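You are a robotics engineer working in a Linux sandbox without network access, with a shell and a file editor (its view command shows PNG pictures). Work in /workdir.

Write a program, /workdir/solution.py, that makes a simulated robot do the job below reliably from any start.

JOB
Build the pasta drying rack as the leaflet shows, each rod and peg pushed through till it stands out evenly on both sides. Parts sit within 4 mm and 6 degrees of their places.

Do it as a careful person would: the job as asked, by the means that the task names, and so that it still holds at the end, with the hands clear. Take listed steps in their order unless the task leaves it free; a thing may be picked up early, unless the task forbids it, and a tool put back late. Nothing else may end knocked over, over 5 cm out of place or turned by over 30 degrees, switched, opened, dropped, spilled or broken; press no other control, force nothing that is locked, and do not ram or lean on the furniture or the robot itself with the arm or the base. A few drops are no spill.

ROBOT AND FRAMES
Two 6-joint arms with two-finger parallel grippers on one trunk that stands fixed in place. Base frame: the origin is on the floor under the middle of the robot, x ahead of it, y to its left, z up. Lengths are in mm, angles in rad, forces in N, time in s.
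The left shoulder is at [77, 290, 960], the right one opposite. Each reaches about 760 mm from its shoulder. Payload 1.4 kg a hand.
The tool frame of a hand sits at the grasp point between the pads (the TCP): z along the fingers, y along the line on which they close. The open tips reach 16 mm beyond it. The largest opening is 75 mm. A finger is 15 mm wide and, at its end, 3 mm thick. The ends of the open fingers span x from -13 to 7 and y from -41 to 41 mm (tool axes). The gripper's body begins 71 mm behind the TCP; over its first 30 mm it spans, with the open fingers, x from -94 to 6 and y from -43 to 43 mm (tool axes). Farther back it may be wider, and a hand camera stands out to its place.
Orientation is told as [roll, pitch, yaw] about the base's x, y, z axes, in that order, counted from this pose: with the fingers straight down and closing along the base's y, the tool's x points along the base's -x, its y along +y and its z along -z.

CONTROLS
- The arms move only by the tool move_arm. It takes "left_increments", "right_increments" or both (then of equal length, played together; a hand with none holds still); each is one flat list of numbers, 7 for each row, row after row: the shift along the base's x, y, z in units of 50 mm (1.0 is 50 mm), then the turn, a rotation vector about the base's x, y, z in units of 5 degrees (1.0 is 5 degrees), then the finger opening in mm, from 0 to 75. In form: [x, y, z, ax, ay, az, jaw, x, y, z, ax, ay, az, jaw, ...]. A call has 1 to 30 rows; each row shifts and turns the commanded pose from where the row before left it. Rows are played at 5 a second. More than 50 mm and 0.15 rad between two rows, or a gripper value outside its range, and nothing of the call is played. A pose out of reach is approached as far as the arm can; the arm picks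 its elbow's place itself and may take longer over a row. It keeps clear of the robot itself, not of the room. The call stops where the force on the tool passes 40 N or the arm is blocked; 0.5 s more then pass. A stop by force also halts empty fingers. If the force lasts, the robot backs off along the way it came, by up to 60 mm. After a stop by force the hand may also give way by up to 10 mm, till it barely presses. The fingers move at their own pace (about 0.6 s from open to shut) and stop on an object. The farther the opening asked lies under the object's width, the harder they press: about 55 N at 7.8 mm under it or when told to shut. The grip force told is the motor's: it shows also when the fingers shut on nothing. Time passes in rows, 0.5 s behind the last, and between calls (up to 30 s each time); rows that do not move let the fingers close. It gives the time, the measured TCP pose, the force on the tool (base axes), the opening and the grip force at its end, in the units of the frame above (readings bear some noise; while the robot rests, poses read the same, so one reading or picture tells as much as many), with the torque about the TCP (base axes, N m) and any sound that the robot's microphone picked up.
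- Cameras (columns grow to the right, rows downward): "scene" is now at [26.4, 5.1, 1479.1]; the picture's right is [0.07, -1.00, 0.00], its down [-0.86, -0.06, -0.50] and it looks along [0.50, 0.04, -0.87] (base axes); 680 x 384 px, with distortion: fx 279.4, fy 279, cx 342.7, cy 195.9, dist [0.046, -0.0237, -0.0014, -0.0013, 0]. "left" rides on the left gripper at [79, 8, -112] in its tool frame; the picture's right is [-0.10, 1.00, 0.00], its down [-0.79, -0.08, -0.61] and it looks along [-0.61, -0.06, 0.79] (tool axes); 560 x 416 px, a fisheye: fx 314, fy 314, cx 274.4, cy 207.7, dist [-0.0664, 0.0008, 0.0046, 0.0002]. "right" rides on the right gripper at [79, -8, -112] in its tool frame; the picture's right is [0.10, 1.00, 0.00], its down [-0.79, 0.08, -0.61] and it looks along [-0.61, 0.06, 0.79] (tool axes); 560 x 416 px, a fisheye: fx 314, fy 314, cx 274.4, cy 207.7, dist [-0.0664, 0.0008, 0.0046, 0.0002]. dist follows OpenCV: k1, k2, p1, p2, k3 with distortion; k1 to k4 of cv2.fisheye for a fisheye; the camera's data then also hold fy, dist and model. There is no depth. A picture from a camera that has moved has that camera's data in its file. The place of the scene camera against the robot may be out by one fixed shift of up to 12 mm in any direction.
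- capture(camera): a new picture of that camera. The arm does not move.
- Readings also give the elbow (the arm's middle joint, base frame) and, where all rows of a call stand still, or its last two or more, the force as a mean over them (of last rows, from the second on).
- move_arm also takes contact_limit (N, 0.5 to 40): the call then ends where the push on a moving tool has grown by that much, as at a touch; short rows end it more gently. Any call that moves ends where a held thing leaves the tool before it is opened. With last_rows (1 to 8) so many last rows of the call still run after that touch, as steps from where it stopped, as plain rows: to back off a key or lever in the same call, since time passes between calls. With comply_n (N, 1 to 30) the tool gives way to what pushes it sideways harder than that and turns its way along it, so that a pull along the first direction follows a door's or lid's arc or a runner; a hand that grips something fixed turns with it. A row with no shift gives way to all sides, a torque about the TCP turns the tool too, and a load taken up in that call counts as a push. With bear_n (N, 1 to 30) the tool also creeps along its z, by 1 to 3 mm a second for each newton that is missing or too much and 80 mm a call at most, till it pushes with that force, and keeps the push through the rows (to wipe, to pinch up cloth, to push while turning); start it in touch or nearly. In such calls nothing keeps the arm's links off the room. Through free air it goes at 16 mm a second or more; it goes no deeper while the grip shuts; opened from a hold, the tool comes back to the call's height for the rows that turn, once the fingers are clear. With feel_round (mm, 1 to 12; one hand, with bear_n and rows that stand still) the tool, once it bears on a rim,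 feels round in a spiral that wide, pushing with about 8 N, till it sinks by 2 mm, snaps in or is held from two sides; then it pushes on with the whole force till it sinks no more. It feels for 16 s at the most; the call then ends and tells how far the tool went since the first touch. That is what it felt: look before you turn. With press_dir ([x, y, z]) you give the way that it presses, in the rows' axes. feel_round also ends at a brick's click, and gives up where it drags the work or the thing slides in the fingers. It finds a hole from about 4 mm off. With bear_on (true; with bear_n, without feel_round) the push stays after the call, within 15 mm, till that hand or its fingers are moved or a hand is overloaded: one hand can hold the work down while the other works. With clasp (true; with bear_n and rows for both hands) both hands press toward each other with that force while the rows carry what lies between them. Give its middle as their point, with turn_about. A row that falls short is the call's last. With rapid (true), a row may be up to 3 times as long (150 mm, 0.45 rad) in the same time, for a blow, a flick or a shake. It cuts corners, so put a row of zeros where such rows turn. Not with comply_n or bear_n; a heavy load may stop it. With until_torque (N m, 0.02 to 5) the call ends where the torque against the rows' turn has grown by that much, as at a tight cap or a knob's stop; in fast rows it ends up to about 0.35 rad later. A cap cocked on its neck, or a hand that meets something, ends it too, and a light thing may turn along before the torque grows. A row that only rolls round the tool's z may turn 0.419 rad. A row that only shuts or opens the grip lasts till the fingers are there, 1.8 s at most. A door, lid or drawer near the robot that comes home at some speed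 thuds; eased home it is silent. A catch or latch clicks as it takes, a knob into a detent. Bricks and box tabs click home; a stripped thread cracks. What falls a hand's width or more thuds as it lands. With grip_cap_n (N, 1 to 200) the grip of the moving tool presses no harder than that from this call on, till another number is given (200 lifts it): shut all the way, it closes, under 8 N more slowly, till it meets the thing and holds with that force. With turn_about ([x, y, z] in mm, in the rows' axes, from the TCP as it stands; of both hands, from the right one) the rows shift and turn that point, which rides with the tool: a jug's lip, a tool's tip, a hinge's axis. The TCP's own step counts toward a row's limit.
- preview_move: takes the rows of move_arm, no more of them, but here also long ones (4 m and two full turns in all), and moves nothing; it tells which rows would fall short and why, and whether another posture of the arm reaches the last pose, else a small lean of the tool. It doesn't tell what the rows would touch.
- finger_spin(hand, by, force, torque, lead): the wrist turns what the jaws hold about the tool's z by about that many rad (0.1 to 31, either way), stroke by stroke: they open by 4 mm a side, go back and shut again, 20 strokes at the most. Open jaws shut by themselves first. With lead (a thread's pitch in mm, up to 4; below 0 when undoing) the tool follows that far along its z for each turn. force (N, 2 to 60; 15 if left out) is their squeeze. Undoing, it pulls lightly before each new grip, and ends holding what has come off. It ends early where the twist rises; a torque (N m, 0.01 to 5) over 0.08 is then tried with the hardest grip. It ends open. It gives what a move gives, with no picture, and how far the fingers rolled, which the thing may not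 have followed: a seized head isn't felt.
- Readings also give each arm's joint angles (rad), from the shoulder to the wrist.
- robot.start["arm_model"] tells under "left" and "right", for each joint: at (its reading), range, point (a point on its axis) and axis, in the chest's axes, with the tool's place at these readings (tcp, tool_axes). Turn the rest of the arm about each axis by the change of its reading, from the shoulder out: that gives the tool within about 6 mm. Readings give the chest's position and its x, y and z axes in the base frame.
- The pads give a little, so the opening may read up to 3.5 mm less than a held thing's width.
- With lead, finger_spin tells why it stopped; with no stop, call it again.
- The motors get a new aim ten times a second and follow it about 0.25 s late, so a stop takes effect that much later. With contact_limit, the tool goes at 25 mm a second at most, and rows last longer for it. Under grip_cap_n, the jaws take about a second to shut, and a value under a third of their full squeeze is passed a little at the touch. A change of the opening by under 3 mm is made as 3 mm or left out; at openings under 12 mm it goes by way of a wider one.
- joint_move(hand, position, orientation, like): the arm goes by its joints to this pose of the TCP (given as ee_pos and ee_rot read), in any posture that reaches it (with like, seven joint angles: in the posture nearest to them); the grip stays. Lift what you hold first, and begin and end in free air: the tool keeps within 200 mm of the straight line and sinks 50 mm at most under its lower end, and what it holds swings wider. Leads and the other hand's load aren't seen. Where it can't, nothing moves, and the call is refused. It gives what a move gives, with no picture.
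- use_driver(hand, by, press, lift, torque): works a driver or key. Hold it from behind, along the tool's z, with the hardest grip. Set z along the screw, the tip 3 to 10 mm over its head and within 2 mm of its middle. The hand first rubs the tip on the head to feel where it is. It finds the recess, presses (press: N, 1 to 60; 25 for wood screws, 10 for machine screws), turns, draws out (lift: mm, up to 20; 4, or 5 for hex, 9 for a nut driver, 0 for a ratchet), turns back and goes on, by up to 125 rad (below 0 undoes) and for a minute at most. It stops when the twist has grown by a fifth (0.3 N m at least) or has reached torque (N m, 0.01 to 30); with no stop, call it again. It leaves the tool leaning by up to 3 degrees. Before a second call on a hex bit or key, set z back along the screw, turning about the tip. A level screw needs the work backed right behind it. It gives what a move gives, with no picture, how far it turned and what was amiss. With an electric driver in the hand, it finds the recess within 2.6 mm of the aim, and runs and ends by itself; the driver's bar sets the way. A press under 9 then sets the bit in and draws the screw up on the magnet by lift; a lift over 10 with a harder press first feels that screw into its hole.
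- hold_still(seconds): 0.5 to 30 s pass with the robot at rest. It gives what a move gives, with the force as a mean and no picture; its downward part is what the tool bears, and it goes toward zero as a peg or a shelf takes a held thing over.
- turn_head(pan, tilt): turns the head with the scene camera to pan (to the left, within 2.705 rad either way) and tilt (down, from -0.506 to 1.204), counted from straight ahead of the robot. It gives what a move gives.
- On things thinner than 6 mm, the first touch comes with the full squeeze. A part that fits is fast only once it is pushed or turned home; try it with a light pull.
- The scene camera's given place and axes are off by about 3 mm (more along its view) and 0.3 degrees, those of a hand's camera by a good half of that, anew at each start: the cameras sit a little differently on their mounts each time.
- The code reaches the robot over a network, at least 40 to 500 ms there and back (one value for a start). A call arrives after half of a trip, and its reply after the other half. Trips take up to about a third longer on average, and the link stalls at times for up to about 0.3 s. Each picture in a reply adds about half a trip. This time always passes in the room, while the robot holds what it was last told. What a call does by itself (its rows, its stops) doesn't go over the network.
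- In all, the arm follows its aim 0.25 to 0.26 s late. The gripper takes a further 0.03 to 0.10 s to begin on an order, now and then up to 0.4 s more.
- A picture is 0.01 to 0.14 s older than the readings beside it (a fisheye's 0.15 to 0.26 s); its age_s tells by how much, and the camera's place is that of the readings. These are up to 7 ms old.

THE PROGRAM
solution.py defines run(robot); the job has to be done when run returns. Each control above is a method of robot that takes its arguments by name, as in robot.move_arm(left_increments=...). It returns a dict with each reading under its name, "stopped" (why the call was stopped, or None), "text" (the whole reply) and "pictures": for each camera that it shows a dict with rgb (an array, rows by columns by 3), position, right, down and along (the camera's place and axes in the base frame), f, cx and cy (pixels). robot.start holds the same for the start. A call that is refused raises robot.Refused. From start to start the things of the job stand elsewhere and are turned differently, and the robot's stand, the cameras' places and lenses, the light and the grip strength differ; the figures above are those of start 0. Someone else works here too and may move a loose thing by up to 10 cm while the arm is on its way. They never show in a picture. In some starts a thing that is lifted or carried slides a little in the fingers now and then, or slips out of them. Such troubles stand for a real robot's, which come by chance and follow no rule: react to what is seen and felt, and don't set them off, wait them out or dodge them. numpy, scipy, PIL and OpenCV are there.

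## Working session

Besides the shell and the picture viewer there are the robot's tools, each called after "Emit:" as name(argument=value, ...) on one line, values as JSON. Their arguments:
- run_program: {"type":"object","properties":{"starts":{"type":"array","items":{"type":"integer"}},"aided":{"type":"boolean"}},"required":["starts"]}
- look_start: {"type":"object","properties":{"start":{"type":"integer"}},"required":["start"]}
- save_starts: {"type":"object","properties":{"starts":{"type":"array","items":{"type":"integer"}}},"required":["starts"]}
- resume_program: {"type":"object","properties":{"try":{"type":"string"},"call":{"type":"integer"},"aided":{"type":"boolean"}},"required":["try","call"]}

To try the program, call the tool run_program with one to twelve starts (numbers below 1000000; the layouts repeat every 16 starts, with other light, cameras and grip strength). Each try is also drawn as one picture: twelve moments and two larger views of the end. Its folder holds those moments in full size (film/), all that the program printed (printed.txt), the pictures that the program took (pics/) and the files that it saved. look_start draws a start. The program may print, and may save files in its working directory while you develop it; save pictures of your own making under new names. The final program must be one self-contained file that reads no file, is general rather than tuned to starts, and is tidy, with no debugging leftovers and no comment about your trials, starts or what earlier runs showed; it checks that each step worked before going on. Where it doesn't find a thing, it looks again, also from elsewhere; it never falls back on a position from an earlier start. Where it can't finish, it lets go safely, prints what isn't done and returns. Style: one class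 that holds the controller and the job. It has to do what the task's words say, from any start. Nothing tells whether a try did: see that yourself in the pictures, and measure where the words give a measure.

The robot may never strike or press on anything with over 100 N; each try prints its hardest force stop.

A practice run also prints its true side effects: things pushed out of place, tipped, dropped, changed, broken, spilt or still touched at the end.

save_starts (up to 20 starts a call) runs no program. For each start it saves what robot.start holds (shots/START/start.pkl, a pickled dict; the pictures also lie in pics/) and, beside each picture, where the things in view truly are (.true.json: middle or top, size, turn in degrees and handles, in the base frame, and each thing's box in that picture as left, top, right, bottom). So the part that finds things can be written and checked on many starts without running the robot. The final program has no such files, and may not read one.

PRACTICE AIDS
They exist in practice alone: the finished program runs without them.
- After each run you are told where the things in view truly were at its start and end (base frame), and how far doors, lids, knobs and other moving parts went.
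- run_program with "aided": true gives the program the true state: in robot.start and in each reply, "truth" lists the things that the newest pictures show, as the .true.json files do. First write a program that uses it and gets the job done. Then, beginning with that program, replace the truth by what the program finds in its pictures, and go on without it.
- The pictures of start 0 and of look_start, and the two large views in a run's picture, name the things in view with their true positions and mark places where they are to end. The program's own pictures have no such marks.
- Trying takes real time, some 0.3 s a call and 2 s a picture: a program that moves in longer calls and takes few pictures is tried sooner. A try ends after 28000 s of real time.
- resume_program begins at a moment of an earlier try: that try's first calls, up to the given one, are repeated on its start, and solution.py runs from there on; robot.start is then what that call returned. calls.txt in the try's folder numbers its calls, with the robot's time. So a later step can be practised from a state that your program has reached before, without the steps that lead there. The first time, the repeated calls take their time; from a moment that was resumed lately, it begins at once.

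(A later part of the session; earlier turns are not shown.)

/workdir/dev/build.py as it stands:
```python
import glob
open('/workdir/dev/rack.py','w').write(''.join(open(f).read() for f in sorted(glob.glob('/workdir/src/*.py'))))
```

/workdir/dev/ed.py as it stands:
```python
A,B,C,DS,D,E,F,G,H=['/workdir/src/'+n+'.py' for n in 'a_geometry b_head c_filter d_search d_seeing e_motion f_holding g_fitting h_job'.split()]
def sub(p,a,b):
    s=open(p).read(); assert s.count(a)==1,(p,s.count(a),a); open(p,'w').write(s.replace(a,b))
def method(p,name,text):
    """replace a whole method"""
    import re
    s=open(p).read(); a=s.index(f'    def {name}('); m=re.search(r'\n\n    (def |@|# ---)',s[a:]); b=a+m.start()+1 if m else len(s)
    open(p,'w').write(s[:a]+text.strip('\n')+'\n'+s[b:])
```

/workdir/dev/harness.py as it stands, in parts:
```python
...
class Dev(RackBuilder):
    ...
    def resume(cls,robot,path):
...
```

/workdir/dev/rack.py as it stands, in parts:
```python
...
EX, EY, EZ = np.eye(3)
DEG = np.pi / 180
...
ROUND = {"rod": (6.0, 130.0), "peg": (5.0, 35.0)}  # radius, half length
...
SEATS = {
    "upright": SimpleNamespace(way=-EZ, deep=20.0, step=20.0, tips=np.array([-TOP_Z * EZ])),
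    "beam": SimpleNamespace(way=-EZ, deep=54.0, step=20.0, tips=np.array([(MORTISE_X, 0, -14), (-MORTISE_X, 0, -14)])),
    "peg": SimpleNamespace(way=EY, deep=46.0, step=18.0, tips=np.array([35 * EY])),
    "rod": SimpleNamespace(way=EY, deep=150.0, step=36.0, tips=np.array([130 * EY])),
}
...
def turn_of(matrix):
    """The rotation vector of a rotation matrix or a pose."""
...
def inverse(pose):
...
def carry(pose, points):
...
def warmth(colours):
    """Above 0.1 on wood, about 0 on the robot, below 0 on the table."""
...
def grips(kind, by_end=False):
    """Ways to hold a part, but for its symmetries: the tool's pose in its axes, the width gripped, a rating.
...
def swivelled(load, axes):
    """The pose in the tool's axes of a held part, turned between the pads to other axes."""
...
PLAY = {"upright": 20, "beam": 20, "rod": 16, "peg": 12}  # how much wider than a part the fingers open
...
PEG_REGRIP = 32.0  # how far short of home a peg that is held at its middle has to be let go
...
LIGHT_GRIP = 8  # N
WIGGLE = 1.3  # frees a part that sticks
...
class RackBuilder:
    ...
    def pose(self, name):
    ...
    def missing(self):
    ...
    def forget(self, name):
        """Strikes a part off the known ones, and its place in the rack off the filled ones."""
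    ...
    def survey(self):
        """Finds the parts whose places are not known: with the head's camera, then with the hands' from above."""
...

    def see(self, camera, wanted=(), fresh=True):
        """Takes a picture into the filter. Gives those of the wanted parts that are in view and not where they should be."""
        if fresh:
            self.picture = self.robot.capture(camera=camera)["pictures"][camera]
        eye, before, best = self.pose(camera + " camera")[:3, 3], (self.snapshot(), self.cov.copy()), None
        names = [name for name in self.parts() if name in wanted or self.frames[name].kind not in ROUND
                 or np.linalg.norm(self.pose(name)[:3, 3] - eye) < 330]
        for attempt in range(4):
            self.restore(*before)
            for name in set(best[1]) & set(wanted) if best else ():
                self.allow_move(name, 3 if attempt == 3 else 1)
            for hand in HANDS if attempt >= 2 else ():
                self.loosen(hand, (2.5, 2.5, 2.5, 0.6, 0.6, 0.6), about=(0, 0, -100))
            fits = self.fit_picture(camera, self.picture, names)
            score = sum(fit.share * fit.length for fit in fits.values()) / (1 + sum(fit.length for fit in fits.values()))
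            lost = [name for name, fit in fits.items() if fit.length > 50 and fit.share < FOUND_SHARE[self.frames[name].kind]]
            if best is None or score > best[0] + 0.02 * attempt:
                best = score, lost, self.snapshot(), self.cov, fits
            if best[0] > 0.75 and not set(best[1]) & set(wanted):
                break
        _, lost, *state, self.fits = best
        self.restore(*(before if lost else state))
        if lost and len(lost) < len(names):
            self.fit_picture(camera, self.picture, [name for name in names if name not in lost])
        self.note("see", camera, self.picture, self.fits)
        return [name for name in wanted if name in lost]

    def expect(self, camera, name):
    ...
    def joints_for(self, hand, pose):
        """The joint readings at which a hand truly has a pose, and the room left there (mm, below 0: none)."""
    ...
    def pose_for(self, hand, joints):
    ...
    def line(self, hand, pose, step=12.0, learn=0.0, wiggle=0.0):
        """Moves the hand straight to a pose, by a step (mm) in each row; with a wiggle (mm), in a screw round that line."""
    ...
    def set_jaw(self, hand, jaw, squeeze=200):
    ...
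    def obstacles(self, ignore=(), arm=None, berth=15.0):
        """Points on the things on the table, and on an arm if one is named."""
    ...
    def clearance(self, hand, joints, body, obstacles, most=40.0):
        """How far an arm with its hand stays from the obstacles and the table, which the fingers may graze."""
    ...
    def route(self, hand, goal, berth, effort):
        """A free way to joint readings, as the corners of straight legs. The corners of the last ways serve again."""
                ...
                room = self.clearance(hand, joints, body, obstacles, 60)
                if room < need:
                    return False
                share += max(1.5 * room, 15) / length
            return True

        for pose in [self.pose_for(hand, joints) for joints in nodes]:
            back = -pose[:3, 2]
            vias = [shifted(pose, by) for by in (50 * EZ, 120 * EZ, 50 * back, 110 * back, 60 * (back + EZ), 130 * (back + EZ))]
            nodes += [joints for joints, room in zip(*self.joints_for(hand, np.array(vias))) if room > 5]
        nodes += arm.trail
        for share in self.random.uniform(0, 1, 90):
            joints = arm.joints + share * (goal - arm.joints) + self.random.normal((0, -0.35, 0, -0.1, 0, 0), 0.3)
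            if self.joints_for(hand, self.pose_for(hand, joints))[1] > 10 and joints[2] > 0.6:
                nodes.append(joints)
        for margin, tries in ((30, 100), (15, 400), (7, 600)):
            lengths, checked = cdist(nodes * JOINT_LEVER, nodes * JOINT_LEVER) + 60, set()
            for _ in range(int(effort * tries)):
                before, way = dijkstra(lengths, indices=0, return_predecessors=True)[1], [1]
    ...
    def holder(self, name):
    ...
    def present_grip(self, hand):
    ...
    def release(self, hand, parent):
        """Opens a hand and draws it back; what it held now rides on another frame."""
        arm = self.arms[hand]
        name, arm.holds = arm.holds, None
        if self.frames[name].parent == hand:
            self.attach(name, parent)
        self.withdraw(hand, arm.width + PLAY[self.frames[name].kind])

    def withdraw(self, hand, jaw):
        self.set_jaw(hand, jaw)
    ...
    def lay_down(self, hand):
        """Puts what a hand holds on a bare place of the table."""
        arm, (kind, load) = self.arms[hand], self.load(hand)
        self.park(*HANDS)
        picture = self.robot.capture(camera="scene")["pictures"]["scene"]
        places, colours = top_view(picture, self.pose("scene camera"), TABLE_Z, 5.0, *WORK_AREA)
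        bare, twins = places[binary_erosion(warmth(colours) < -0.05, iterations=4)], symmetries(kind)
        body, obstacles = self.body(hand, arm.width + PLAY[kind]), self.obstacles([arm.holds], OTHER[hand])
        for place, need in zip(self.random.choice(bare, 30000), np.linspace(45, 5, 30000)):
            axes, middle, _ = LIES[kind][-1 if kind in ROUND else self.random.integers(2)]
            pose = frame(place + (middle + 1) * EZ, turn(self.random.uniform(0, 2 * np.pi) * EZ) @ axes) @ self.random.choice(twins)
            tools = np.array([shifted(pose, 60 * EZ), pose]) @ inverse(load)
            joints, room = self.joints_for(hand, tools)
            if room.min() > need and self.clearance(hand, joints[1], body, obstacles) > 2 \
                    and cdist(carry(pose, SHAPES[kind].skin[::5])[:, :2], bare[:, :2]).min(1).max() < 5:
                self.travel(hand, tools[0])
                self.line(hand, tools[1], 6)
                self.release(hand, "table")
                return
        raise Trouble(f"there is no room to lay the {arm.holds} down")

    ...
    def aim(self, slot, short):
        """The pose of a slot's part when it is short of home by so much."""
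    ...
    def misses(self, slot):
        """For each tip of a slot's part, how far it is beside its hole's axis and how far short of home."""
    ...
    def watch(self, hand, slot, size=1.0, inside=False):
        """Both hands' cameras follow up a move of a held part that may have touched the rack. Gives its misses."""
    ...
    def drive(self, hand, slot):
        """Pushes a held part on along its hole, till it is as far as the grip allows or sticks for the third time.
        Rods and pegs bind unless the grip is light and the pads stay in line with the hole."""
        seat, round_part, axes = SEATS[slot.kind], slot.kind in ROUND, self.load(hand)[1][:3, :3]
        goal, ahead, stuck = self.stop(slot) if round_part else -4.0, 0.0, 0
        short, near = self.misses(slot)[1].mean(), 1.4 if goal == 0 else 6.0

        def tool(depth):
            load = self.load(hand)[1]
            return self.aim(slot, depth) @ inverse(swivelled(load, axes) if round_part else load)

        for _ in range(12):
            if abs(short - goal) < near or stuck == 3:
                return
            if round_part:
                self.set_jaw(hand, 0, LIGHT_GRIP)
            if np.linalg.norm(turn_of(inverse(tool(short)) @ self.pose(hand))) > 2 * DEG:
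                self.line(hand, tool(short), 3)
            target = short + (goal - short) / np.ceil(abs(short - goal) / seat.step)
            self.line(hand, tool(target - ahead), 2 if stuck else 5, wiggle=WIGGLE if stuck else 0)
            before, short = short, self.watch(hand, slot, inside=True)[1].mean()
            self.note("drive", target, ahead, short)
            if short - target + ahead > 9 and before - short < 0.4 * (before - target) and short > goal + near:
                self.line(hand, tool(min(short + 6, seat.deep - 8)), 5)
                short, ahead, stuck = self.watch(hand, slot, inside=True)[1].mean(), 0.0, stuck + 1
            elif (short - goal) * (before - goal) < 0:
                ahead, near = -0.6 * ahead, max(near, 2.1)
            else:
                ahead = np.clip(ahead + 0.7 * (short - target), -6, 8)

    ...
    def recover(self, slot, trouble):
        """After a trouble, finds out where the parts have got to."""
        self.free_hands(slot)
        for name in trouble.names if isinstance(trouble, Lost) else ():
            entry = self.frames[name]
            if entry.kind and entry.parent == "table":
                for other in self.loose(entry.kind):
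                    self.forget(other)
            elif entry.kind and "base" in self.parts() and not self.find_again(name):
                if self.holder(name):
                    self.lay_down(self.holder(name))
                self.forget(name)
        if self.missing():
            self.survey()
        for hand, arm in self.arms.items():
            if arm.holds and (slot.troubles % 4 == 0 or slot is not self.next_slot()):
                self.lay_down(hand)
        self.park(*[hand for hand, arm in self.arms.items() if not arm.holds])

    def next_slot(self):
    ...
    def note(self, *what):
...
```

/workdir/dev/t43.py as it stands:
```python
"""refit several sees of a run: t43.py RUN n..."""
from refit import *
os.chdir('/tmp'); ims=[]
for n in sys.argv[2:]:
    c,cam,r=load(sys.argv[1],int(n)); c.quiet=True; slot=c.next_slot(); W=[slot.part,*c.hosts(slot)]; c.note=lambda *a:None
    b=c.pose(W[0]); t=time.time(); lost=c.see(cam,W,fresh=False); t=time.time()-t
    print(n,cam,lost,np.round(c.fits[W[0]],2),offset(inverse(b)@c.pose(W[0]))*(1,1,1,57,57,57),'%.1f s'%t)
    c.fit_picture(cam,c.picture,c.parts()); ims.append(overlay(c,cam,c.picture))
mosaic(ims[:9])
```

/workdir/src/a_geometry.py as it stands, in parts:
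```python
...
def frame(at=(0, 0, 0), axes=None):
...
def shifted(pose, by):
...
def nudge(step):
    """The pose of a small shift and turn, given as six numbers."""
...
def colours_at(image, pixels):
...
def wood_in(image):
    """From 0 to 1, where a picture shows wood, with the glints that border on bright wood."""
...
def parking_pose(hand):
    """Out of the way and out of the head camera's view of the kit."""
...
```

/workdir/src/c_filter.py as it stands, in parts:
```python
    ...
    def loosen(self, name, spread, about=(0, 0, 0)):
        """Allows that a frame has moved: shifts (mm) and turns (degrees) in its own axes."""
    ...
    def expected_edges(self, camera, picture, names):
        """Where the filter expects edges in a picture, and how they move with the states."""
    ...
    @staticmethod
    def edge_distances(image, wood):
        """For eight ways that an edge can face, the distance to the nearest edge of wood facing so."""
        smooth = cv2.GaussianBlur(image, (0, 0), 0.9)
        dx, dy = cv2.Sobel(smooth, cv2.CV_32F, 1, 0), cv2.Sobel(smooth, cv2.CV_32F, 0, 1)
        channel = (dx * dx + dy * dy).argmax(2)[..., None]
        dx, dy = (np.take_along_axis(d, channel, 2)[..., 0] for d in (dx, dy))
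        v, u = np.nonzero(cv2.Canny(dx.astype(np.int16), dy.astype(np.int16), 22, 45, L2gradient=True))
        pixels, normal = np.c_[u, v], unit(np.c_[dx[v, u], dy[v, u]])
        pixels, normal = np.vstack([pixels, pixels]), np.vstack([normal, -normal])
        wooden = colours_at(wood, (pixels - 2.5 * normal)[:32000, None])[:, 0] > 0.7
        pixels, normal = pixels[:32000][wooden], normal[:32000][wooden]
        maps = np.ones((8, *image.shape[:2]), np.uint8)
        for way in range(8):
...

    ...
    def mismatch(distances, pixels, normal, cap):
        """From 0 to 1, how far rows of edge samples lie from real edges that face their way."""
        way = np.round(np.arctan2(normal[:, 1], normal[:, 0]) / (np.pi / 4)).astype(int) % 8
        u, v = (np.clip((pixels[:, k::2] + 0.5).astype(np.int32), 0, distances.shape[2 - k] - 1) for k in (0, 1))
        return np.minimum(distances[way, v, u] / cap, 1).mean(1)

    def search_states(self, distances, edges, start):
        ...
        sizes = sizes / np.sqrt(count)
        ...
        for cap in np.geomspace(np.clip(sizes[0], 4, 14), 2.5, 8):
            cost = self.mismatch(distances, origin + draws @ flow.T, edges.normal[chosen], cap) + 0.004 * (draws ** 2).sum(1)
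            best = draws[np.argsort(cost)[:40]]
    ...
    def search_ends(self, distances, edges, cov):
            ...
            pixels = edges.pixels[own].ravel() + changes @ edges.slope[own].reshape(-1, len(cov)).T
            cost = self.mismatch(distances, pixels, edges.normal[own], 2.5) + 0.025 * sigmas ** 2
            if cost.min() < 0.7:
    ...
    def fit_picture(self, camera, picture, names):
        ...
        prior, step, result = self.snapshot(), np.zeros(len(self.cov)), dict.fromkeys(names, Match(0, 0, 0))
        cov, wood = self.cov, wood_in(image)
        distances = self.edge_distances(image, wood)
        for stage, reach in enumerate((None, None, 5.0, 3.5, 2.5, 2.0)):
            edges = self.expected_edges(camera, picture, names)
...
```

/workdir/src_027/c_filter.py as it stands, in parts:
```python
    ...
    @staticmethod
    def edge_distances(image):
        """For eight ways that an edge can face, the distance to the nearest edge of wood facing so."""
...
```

View /workdir/pics/m.png

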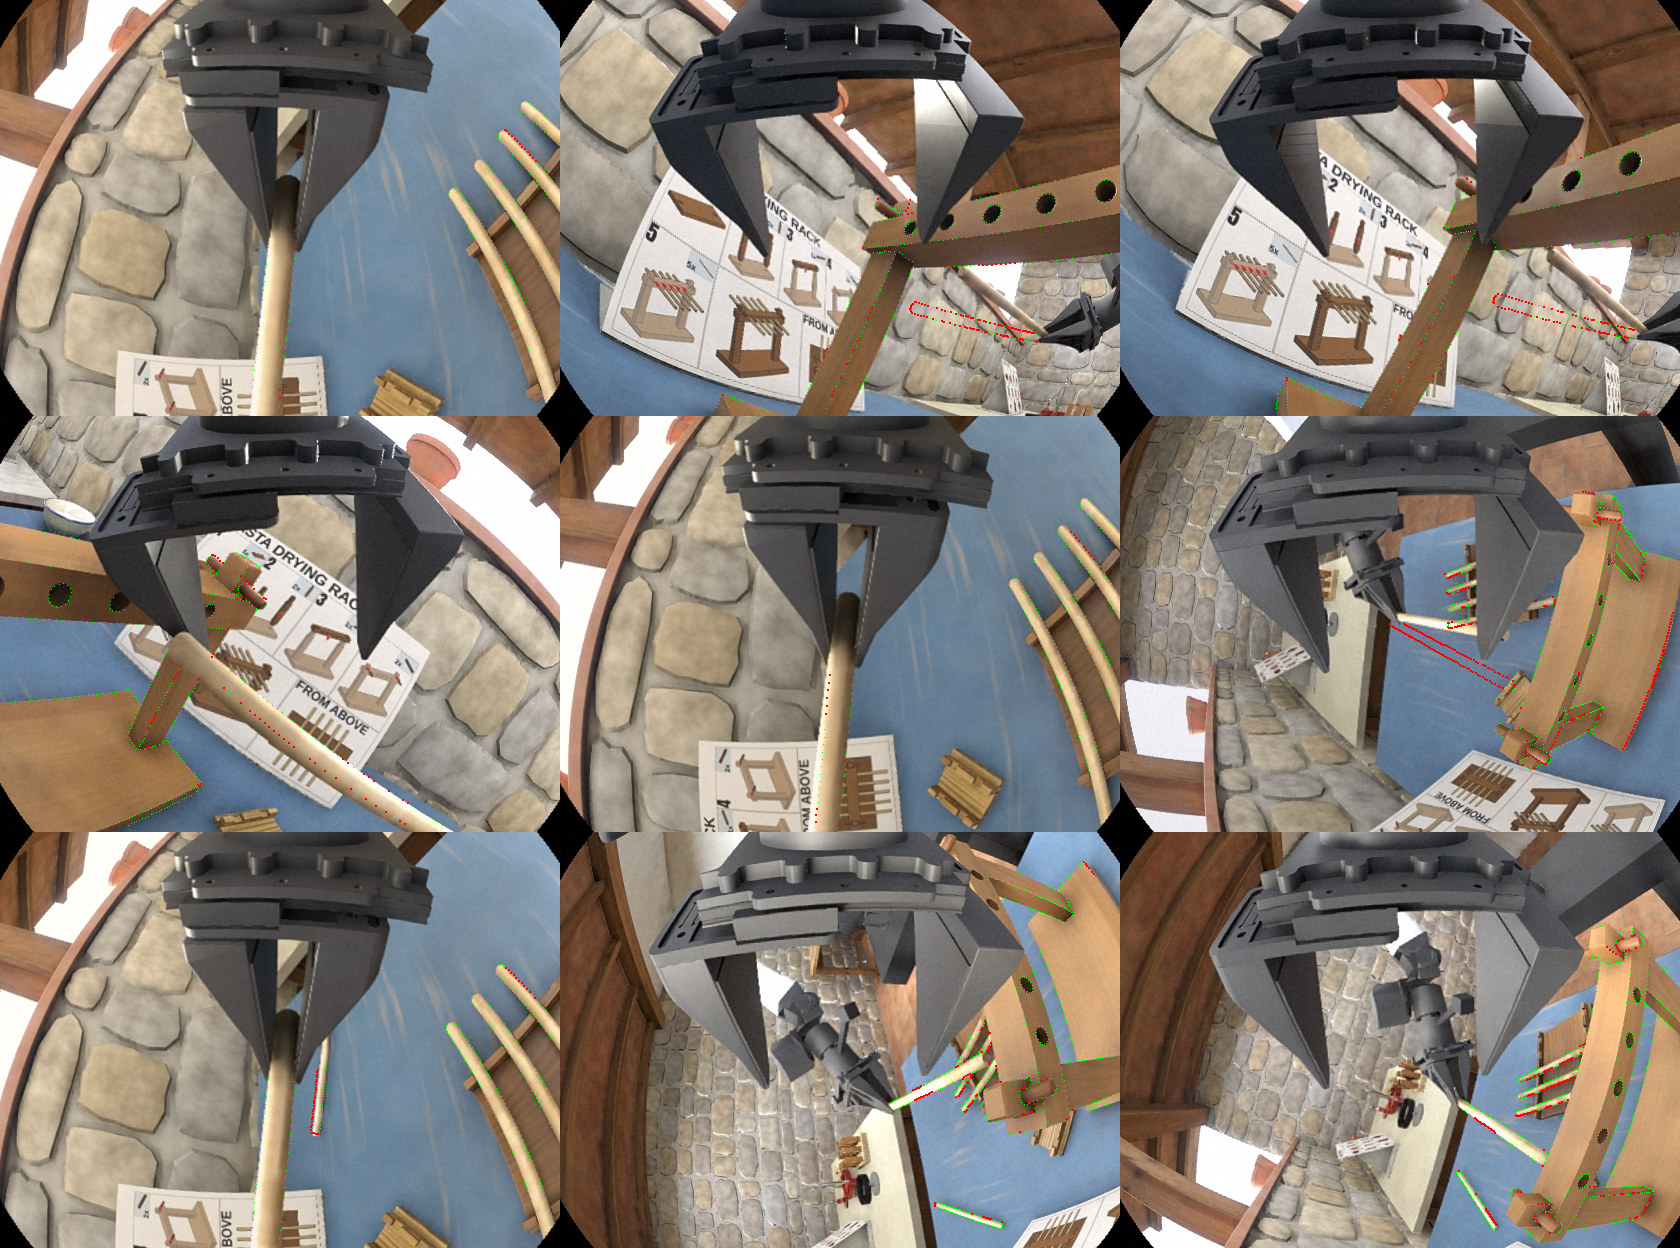

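```bash
cd /workdir/dev; python - <<'E'
from ed import *
sub(C,'''        """From 0 to 1, how far rows of edge samples lie from real edges that face their way."""''','''        """From 0 to 1, how far each edge sample in rows of them lies from a real edge that faces its way."""''')
sub(C,"return np.minimum(distances[way, v, u] / cap, 1).mean(1)","return np.minimum(distances[way, v, u] / cap, 1)")
sub(C,"cost = self.mismatch(distances, origin + draws @ flow.T, edges.normal[chosen], cap) + 0.004 * (draws ** 2).sum(1)","cost = self.mismatch(distances, origin + draws @ flow.T, edges.normal[chosen], cap).mean(1) + 0.004 * (draws ** 2).sum(1)")
sub(C,"cost = self.mismatch(distances, pixels, edges.normal[own], 2.5) + 0.025","cost = self.mismatch(distances, pixels, edges.normal[own], 2.5).mean(1) + 0.025")
sub(C,"def edge_distances(image, wood):","def edge_distances(image):")
sub(C,"wooden = colours_at(wood, (pixels","wooden = colours_at(wood_in(image), (pixels")
sub(C,"        cov, wood = self.cov, wood_in(image)\n        distances = self.edge_distances(image, wood)\n","        cov, wood, distances = self.cov, wood_in(image), self.edge_distances(image)\n")
sub(D,'''        self.note("see", camera, self.picture, self.fits)
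        return [name for name in wanted if name in lost]
''','''        for name in wanted:
            if self.frames[name].kind in ROUND and self.fits[name].ends < -3 and may_slide and self.slide(camera, name):
                self.cov = before[1]
                self.loosen(name, (0, 4, 0, 0, 0, 0))
                return self.see(camera, wanted, fresh=False, may_slide=False)
        self.note("see", camera, self.picture, self.fits)
        return [name for name in wanted if name in lost]

    def slide(self, camera, name):
        """Slides a rod or peg along itself, if its outline fits the last picture clearly better so. Gives whether it did."""
        entry, distances = self.frames[name], self.edge_distances(self.picture["rgb"].astype(np.float32))
        start, gains = entry.pose, []
        shifts = np.linspace(-0.5, 0.5, 61) * ROUND[entry.kind][1]
        for shift in shifts:
            entry.pose = start @ frame(shift * EY)
            edges = self.expected_edges(camera, self.picture, [name])
            found = edges.length * (1 - 2 * self.mismatch(distances, edges.pixels.reshape(1, -1), edges.normal, 3.5)[0])
            gains.append((found.sum(), found @ edges.end))
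        (outline, ends), middle = np.transpose(gains), len(shifts) // 2
        best = np.argmax(outline + 2 * ends)
        better = ends[best] > 3 and outline[best] - outline[middle] > 15 and abs(shifts[best]) > 3
        self.note("slide", name, shifts[best], outline[[middle, best]], ends[[middle, best]], better)
        entry.pose = start @ frame(shifts[best] * better * EY)
        return better
''')
sub(D,"def see(self, camera, wanted=(), fresh=True):","def see(self, camera, wanted=(), fresh=True, may_slide=True):")
sub(G,'''            if short - target + ahead > 9 and before - short < 0.4 * (before - target) and short > goal + near:''','''            if short - target + ahead > (9 if before - short < 0.4 * (before - target) else 14) and short > goal + near:''')
sub(F,'''                self.release(hand, "table")
                return
''','''                return self.forget(self.release(hand, "table"))
''')
sub(F,'''        """Opens a hand and draws it back; what it held now rides on another frame."""''','''        """Opens a hand and draws it back. Gives what it held, which now rides on another frame."""''')
sub(F,'''        self.withdraw(hand, arm.width + PLAY[self.frames[name].kind])
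''','''        self.withdraw(hand, arm.width + PLAY[self.frames[name].kind])
        return name
''')
sub(F,'''"""Puts what a hand holds on a bare place of the table."""''','''"""Puts what a hand holds on a bare place of the table, where it has to be found anew."""''')
sub(H,'''                if self.holder(name):
                    self.lay_down(self.holder(name))
                self.forget(name)
        if self.missing():
            self.survey()
        for hand, arm in self.arms.items():
            if arm.holds and (slot.troubles % 4 == 0 or slot is not self.next_slot()):
                self.lay_down(hand)
''','''                if self.holder(name):
                    self.lay_down(self.holder(name))
                self.forget(name)
        for hand, arm in self.arms.items():
            if arm.holds and (slot.troubles % 3 == 0 or slot is not self.next_slot()):
                self.lay_down(hand)
        if self.missing():
            self.survey()
''')
E
python build.py; sed -i 's/c.note=lambda \*a:None/c.note=lambda *a:a[0]=="slide" and print(*a)/' t43.py; export OMP_NUM_THREADS=1 OPENBLAS_NUM_THREADS=1; python t43.py 035_start55 634 635 637 638 640 641 644 645 647 648 653 654 660 661 664 667 669 671
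```

```text
634 left [] [  0.91 334.85   0.  ] [-0.16  0.02 -0.11  0.17  0.02 -0.01] 0.4 s
slide rod 3 -21.666666666666668 [125.46 170.72] [-27.64   0.  ] False
635 right [] [  0.67 418.07 -13.94] [ 0.69 -1.01 -0.39  0.01 -0.07 -0.04] 0.5 s
637 left [] [  0.9  368.08   0.  ] [ 1.28  0.14  0.53  2.15  0.03 -1.76] 0.4 s
slide rod 3 -17.333333333333336 [164.31 204.81] [-26.14   0.  ] False
638 right [] [  0.84 421.38 -18.53] [-4.4  -2.8   1.99  3.55 -0.3   6.9 ] 0.6 s
640 left [] [  0.88 340.21   0.  ] [ 2.19 -0.44 -4.46 -4.96  0.   -2.34] 0.4 s
slide rod 3 -19.500000000000004 [38.63 80.41] [-27.8   0. ] False
641 right [] [  0.68 402.41 -17.84] [-1.38  2.98  0.57  0.38  0.29  0.85] 0.5 s
644 left [] [  0.86 330.47  -0.26] [ 0.55 -0.4   1.19 -0.69 -0.09  0.29] 0.2 s
slide rod 3 -12.999999999999996 [119.   213.33] [-28.31   0.  ] False
645 right [] [  0.81 389.39 -10.27] [ 0.06  0.97 -0.01 -0.03  0.15 -0.09] 0.5 s
647 left [] [  0.84 275.02   4.74] [ 0.12 -0.13  0.46 -0.11 -0.    0.06] 0.2 s
slide rod 3 -32.5 [165.26 250.04] [-28.37   0.  ] False
648 right [] [  0.76 376.96 -19.92] [-0.2   0.16  0.11 -0.07  0.07 -0.14] 0.4 s
slide rod 3 -30.333333333333332 [ 82.25 142.46] [-13.53   6.08] True
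653 left [] [  0.94 222.03   7.61] [  0.45 -29.81   0.05   0.07  -0.    -0.37] 0.6 s
slide rod 3 -17.333333333333336 [182.04 260.96] [-28.37   0.  ] False
654 right [] [  0.83 355.47 -28.36] [ 0.31  0.11 -0.09 -0.04 -0.05 -0.14] 0.5 s
660 left [] [  0.94 240.01   2.87] [ 0.53 -0.55 -0.06  1.28 -0.   -0.89] 0.2 s
slide rod 3 -32.5 [260.24 320.01] [-19.5    6.82] True
661 right [] [  0.84 423.85  11.99] [ -0.13 -30.85   0.08   0.31   0.02   0.48] 0.9 s
slide rod 3 -28.166666666666668 [166.73 228.29] [-20.29   9.52] True
664 right [] [  0.86 413.15  12.23] [  0.05 -28.73   0.02  -0.31  -0.02   0.2 ] 1.1 s
slide rod 3 -28.166666666666668 [-212.28 -117.13] [-23.79   4.14] True
667 left [] [  0.62 350.64   6.52] [ -0.76 -29.05  -0.66  -1.35   0.06  -0.37] 1.7 s
slide rod 3 -28.166666666666668 [164.83 323.33] [-26.52  16.46] True
669 right [] [  0.82 566.17  27.84] [  0.36 -29.6    0.17   0.04  -0.04   1.16] 1.0 s
671 left [] [  0.64 341.78  10.59] [-1.34 -6.48 -1.2  -0.86  0.03 -0.71] 0.3 s
```

```bash
cd /workdir/dev; python - <<'E'
from ed import *
method(G,'stop','''
    def stop(self, slot):
        """How far short of home a slot's part has to be let go for a new grip, as the fingers would meet the rack:
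        a peg that is held at its middle, a rod that has slid between the pads."""
        hand = self.holder(slot.part)
        place = carry(self.present_grip(hand).pose, 12 * EZ)[1] if hand else -np.inf
        if slot.kind == "peg":
            return 0.0 if hand and place < -20 else PEG_REGRIP
        return place + 50 if slot.kind == "rod" and place > -41 else 0.0
''')
method(G,'drive','''
    def drive(self, hand, slot):
        """Pushes a held part on along its hole, till it is as far as the grip allows or sticks for the third time.
        Rods and pegs bind unless the grip is light and the pads stay in line with the hole."""
        seat, round_part, axes = SEATS[slot.kind], slot.kind in ROUND, self.load(hand)[1][:3, :3]
        short, ahead, stuck, slack = self.misses(slot)[1].mean(), 0.0, 0, 1.4

        def tool(depth):
            load = self.load(hand)[1]
            return self.aim(slot, depth) @ inverse(swivelled(load, axes) if round_part else load)

        for _ in range(12):
            goal = self.stop(slot) if round_part else -4.0
            near = 6.0 if goal else slack
            if abs(short - goal) < near or 0 < short < goal or stuck == 3:
                return
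            if round_part:
                self.set_jaw(hand, 0, LIGHT_GRIP)
            if np.linalg.norm(turn_of(inverse(tool(short)) @ self.pose(hand))) > 2 * DEG:
                self.line(hand, tool(short), 3)
            target = short + (goal - short) / np.ceil(abs(short - goal) / seat.step)
            self.line(hand, tool(target - ahead), 2 if stuck else 5, wiggle=WIGGLE if stuck else 0)
            before, short = short, self.watch(hand, slot, inside=True)[1].mean()
            self.note("drive", target, ahead, short)
            if short - target + ahead > (9 if before - short < 0.4 * (before - target) else 14) and short > goal + near:
                self.line(hand, tool(min(short + 6, seat.deep - 8)), 5)
                short, ahead, stuck = self.watch(hand, slot, inside=True)[1].mean(), 0.0, stuck + 1
            elif (short - goal) * (before - goal) < 0:
                ahead, slack = -0.6 * ahead, 2.1
            else:
                ahead = np.clip(ahead + 0.7 * (short - target), -6, 8)
''')
E
python build.py; python - <<'E'
from rack import *
print(sorted({round(carry(g.pose,12*EZ)[1],1) for g in grips('rod')}))
print(sorted({round(carry(g.pose,12*EZ)[1],1) for g in grips('peg',True)}))
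E
cd ..; grep -n -B8 -A8 "Trouble" runs/035_start56/log.txt | cut -c1-150; grep -n -B6 -A22 "Trouble" runs/035_start51/log.txt | cut -c1-150; python dev/t40.py 035
```

```text
[np.float64(-107.5), np.float64(-106.6), np.float64(-106.0), np.float64(-105.9), np.float64(-105.2), np.float64(-105.0), np.float64(-104.8), np.float64(-104.1), np.float64(-104.0), np.float64(-103.4), np.float64(-102.5), np.float64(-52.5), np.float64(-51.6), np.float64(-51.0), np.float64(-50.9), np.float64(-50.2), np.float64(-50.0), np.float64(-49.8), np.float64(-49.1), np.float64(-49.0), np.float64(-48.4), np.float64(-47.5)]
[np.float64(-34.3), np.float64(-33.8), np.float64(-33.6), np.float64(-32.6), np.float64(-32.5), np.float64(-32.3), np.float64(-32.0), np.float64(-31.7), np.float64(-31.5), np.float64(-31.4), np.float64(-31.3), np.float64(-30.8), np.float64(-30.6), np.float64(-30.4), np.float64(-30.2), np.float64(-29.7), np.float64(-29.6), np.float64(-29.5), np.float64(-29.3), np.float64(-29.0), np.float64(-28.7), np.float64(-28.5), np.float64(-28.4), np.float64(-27.4), np.float64(-27.2), np.float64(-26.7)]
42-[115] drive -4.0 0.0 0.4807483463787605
43-[115] tip upright 0 [ -0.25  -0.07 -19.52] [-0.26  0.08 -0.21] [0.18 0.22 0.25]
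44-[117] tip upright 0 [ -0.25  -0.07 -19.52] [-0.26  0.08 -0.21] [0.18 0.22 0.25]
45-[118] inspect upright 0 [] [  0.96 864.46   0.  ]
46-[119] inspect upright 0 [] [  0.86 628.67   0.  ]
47-[119] tip upright 0 [ -0.19  -0.06 -19.67] [-0.22 -0.13 -0.25] [0.19 0.24 0.27]
48-[119] DONE upright 0 t=299 real=181
49-[119] tip beam [ -37.76  163.35 -245.53] [ -34.8   127.06 -245.76] [ 0.19 -0.04  9.32] [1.77 0.39 1.73] [0.67 0.22 0.35]
50:Trouble: no free way for the right hand.
51-[124] tip beam [ -37.76  163.35 -245.53] [ -34.8   127.06 -245.76] [ 0.19 -0.04  9.32] [1.77 0.39 1.73] [0.67 0.22 0.35]
52-[131] grasp beam 25 [-0.46  1.45 -1.13]
53-[132] grasp beam 0 [2.   0.55 0.28]
54-[133] closed beam 39.6
55-[139] sight ['beam', 'upright 0'] [] [0.34 0.67 0.43]
56-[141] sight ['beam', 'upright 0'] [] [0.29 0.58 0.35]
57-[143] sight ['beam', 'upright 0'] [] [0.14 0.31 0.2 ]
58-[146] sight ['beam', 'upright 1'] [] [0.2  0.42 0.21]
258-[465] tip rod 4 [ 104.35 -160.49 -185.53] [ 0.39 -0.05 13.21] [0.47 0.42 0.45]
259-[473] grasp rod 4 25 [-0.47  0.12 -0.52]
260-[474] grasp rod 4 0 [-0.48  1.    0.34]
261-[475] closed rod 4 10.5
262-[476] TEXT stopped in row 7 (right hand): the held thing left the tool; the commanded pose is now the measured one
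263-[476] STOPPED move_arm stopped in row 7 (right hand): the held thing left the tool; the commanded pose is now the measured one
264:Trouble: the rod 4 slipped out of the fingers.
265-[476] tip rod 4 [ 102.16 -160.77 -126.12] [ 0.59 -0.07 13.36] [2.18 2.36 8.6 ]
266-[478] spots rod 0 [np.float64(0.82)]
267-[481] hints []
268-[482] tip rod 0 [ 141.68 -151.83 -185.45] [ 0.41 -0.05 13.23] [0.41 0.41 0.4 ]
269-[487] grasp rod 0 25 [ 0.26 -0.19  0.72]
270-[488] grasp rod 0 0 [-0.51  1.86  0.44]
271-[489] closed rod 0 10.5
272-[495] see left bae:0.63/183 bem:0.86/701 up1:0.76/393 ro0:0.72/259 pe1:0.69/113
273-[495] sight ['rod 0', 'beam'] [] [0.37 0.7  0.96]
274-[497] see left bem:0.94/1208 up0:0.77/320 up1:0.91/487 ro0:0.70/110 ro1:0.50/258 ro2:0.78/320 pe0:0.29/80 pe1:0.30/69
275-[497] sight ['rod 0', 'beam'] [] [0.19 0.61 0.4 ]
276-[499] see left bem:0.92/1208 up1:0.92/487 ro0:0.78/112 ro1:0.56/254 ro2:0.77/321 pe0:0.34/80 pe1:0.46/69
277-[500] tip rod 0 [-3.27 -5.47 -4.27] [-0.22  0.12  0.32] [0.28 0.69 0.53]
278-[502] see left bem:0.95/1211 up1:0.92/485 ro1:0.54/258 ro3:0.79/330 pe0:0.26/82 pe1:0.55/69
279-[503] tip rod 0 [-0.42  0.7  -0.67] [-0.07 -0.21 -0.02] [0.29 0.68 0.55]
280-[505] see left bem:0.93/1209 up1:0.94/486 ro1:0.59/257 pe0:0.39/80 pe1:0.53/69
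281-[506] tip rod 0 [ 0.36 12.89  1.02] [ 0.02 -0.19  0.04] [0.4  0.75 0.91]
282-[509] see left bem:0.93/1190 up1:0.93/486 ro1:0.61/257 pe0:0.30/80 pe1:0.53/69
283-[510] tip rod 0 [ 0.01 48.37  0.03] [ 0.08 -0.24  0.  ] [0.28 0.59 0.4 ]
284-[510] drive 102.83016166064938 0.0 101.63060848317937
285-[512] see left bem:0.94/1174 up1:0.91/484 ro1:0.56/257 ro2:0.80/316 pe0:0.34/80 pe1:0.51/72
286-[513] tip rod 0 [-0.18 81.53  0.  ] [-0.01 -0.24  0.3 ] [0.29 0.47 0.43]
035_start48 up:8(0.8) up:6(0.4) be:3(0.6) pe:8(0.5) pe:8(0.4) ro:5(0.9) ro:5(0.9) ro:7(0.6) ro:5(0.9) ro:5(1.2)
035_start51 up:5(0.3) up:4(0.3) be:3(0.6) pe:8(0.4) pe:8(0.3) ro:5(0.5) ro:6(0.5) ro:4(0.5) ro:4(0.5) ro:6(0.4)
035_start55 up:6(0.9) up:4(0.4) be:3(0.6) pe:8(0.5) pe:8(0.3) ro:2(5.1)! ro:5(0.9)! ro:4(0.9) ro:4(0.3)
035_start56 up:5(0.8) up:4(0.3) be:3(0.9) pe:9(0.4) pe:8(0.4) ro:7(0.8) ro:5(0.5) ro:5(0.7) ro:5(0.7) ro:5(1.4)
```

```bash
cd /workdir/dev; sed -n 119,125p ../runs/035_start56/calls.txt; cat > t44.py <<'E'
from harness import *
c=Dev.resume(None,'/workdir/runs/035_start56/ck/done1.pkl')
for h in HANDS:
    a=c.arms[h]; print(h,a.joints,c.pose(h)[:3,3],c.pose(h)[:3,2],a.gap)
    body=c.body(h,a.gap)
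    print(c.clearance(h,a.joints,body,c.obstacles()),c.clearance(h,a.joints,body,c.obstacles([],OTHER[h],15)))
    for k in range(4):
        t=time.time(); r=c.route(h,c.joints_for(h,parking_pose(h))[0],15,0.5 if k<2 else 2); print(r and len(r),'%.1f'%(time.time()-t))
E
export OMP_NUM_THREADS=1 OPENBLAS_NUM_THREADS=1; python t44.py
```

```text
119 299.8 s capture
120 307.6 s move_arm
121 313.1 s move_arm
122 315.3 s move_arm
123 323.1 s move_arm
124 328.9 s move_arm
125 337.2 s move_arm
left [-0.48  0.74  1.21  0.9  -0.23 -0.18] [461.95  42.81 883.56] [ 0.17 -0.32 -0.93] 74.9
40.0 39.88230959873406
2 0.1
2 0.0
2 0.0
2 0.0
right [ 0.88  0.32  2.43 -0.64 -0.95  0.43] [403.33 -81.44 883.9 ] [ 0.95 -0.14 -0.28] 42.5
7.195894737052676 7.195894737052676
5 2.2
None 2.4
5 3.0
4 3.4
```

```bash
cd /workdir/dev; cat > t44.py <<'E'
from harness import *
c=Dev.resume(None,'/workdir/runs/035_start56/ck/done1.pkl')
h='right'; a=c.arms[h]
for park in (0,1):
    if park: c.arms['left'].joints=c.joints_for('left',parking_pose('left'))[0]
    out=[]
    for k in range(10):
        a.trail=[]; t=time.time(); r=c.route(h,c.joints_for(h,parking_pose(h))[0],15,0.5); out.append('%s/%.1f'%(r and len(r),time.time()-t))
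    print(*out)
print([ (c.pose_for(h,j)[:3,3].round(),round(c.clearance(h,j,c.body(h,a.gap),c.obstacles()))) for j in r or []])
body=c.body(h,a.gap); P=c.pose(h)
for by in (50*EZ,120*EZ,-20*P[:3,2],-50*P[:3,2],-110*P[:3,2],60*(EZ-P[:3,2])):
    j,room=c.joints_for(h,shifted(P,by)); print(by.round(),j,room.round(),c.clearance(h,j,body,c.obstacles()),c.clearance(h,j,body,c.obstacles()[-5:]))
E
export OMP_NUM_THREADS=1 OPENBLAS_NUM_THREADS=1; python t44.py
```

```text
None/1.1 None/1.1 None/1.0 None/1.4 None/1.7 None/1.6 None/1.4 None/1.0 None/1.0 None/1.0
None/0.9 None/1.0 None/1.1 None/1.0 None/0.9 3/0.9 None/1.1 None/0.9 None/1.0 None/1.0
[]
[ 0.  0. 50.] [ 0.87  0.15  2.37 -0.41 -0.95  0.43] 88.0 7.0587716148965605 40.0
[  0.   0. 120.] [ 0.87 -0.02  2.21 -0.1  -0.95  0.43] 88.0 11.95311159838846 40.0
[-19.   3.   6.] [ 0.93  0.26  2.46 -0.57 -1.    0.48] 80.0 16.767495252902805 40.0
[-48.   7.  14.] [ 1.02  0.18  2.48 -0.43 -1.07  0.58] 70.0 -2.5185850673008474 40.0
[-105.   15.   30.] [ 1.21  0.06  2.44  0.03 -1.21  0.91] 49.0 -11.390077691218787 40.0
[-57.   8.  77.] [ 1.04 -0.03  2.37 -0.09 -1.09  0.61] 66.0 -3.0062361665072217 40.0
```

```bash
cd /workdir/dev; python - <<'E'
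from ed import *
sub(E,'''            vias = [shifted(pose, by) for by in (50 * EZ, 120 * EZ, 50 * back, 110 * back, 60 * (back + EZ), 130 * (back + EZ))]
            nodes += [joints for joints, room in zip(*self.joints_for(hand, np.array(vias))) if room > 5]
''','''            vias = [shifted(pose, up * EZ + out * back) for up, out in product((0, 55, 130, 220), (0, 20, 55, 120))][1:]
            vias += [via @ nudge(self.random.normal(0, (15, 15, 15, 0.12, 0.12, 0.12))) for via in vias]
            nodes += [joints for joints, room in zip(*self.joints_for(hand, np.array(vias))) if room > 5]
''')
E
python build.py; export OMP_NUM_THREADS=1 OPENBLAS_NUM_THREADS=1; python t44.py | head -3
```

```text
4/1.0 4/1.2 4/1.1 4/1.3 4/1.2 4/1.2 4/1.2 4/1.2 4/1.1 4/2.3
4/1.8 4/1.7 4/1.9 4/1.5 4/1.7 4/1.6 4/1.1 4/1.9 4/1.2 4/1.4
[(array([403., -81., 884.]), 7), (array([384., -79., 889.]), 17), (array([ 384.,  -79., 1019.]), 35), (array([ 300., -480., 1020.]), 40)]
```

```bash
cd /workdir/dev; cat > t45.py <<'E'
"""A/B of wood_in over runs"""
from refit import *
import rack
os.chdir('/tmp'); new=rack.wood_in; old=lambda im:(warmth(im)>0.065).astype(np.float32)
for run in sys.argv[1:]:
    d=glob.glob(f'/workdir/runs/{run}*')[0]; N=sorted(int(f.split('pic')[-1][:-4]) for f in glob.glob(d+'/ck/pic*.pkl'))[5::9]; S={}
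    for n in N:
        res=[]
        for f in (old,new):
            rack.wood_in=f
            try: c,cam,r=load(run,n)
            except Exception: continue
            c.note=lambda *a:None; c.see(cam,[],fresh=False); res.append(c.fits)
        for k,v in (res[0].items() if res else ()):
            if v.length>50 and res[1][k].length>50: S.setdefault(k.split()[0],[]).append((v.share,res[1][k].share))
    print(run,' '.join('%s %.2f>%.2f(%d,-%d)'%(k[:2],*np.mean(v,0),len(v),(np.diff(v)<-.1).sum()) for k,v in S.items()),flush=True)
E
export OMP_NUM_THREADS=1 OPENBLAS_NUM_THREADS=1; python t45.py 027_start33 027_start34 028_start36 028_start37 033_start54 033_start57 035_start48 035_start51 035_start55 035_start56
```

```text
027_start33 ba 0.98>0.98(20,-0) be 0.93>0.93(26,-0) up 0.89>0.89(38,-0) ro 0.89>0.92(38,-0) pe 0.81>0.81(23,-0)
027_start34 ba 0.93>0.93(23,-0) up 0.85>0.85(38,-0) be 0.91>0.91(21,-0) ro 0.89>0.89(44,-0) pe 0.75>0.75(24,-0)
028_start36 ba 0.93>0.93(25,-0) be 0.94>0.94(31,-0) up 0.89>0.89(47,-0) pe 0.69>0.69(20,-0) ro 0.90>0.90(51,-0)
028_start37 ba 0.92>0.92(22,-0) pe 0.72>0.72(17,-0) up 0.90>0.90(35,-0) be 0.93>0.93(21,-0) ro 0.86>0.88(67,-0)
033_start54 ba 0.94>0.94(23,-0) be 0.94>0.94(25,-0) ro 0.90>0.90(48,-0) pe 0.83>0.83(18,-0) up 0.93>0.93(35,-0)
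033_start57 ba 0.89>0.89(33,-0) be 0.91>0.91(36,-0) up 0.89>0.89(55,-0) pe 0.76>0.76(33,-0) ro 0.92>0.92(70,-0)
035_start48 ba 0.92>0.92(21,-0) be 0.93>0.93(25,-0) up 0.88>0.88(40,-0) pe 0.78>0.78(24,-0) ro 0.87>0.87(48,-0)
035_start51 ba 0.92>0.92(27,-0) be 0.92>0.92(25,-0) up 0.87>0.87(45,-0) pe 0.66>0.66(20,-0) ro 0.85>0.85(48,-0)
035_start55 ba 0.87>0.87(26,-0) be 0.94>0.94(28,-0) pe 0.78>0.78(27,-0) up 0.89>0.89(48,-0) ro 0.79>0.88(32,-1)
035_start56 ba 0.94>0.94(22,-0) be 0.95>0.95(22,-0) up 0.91>0.91(38,-0) pe 0.84>0.84(17,-0) ro 0.91>0.93(39,-0)
```

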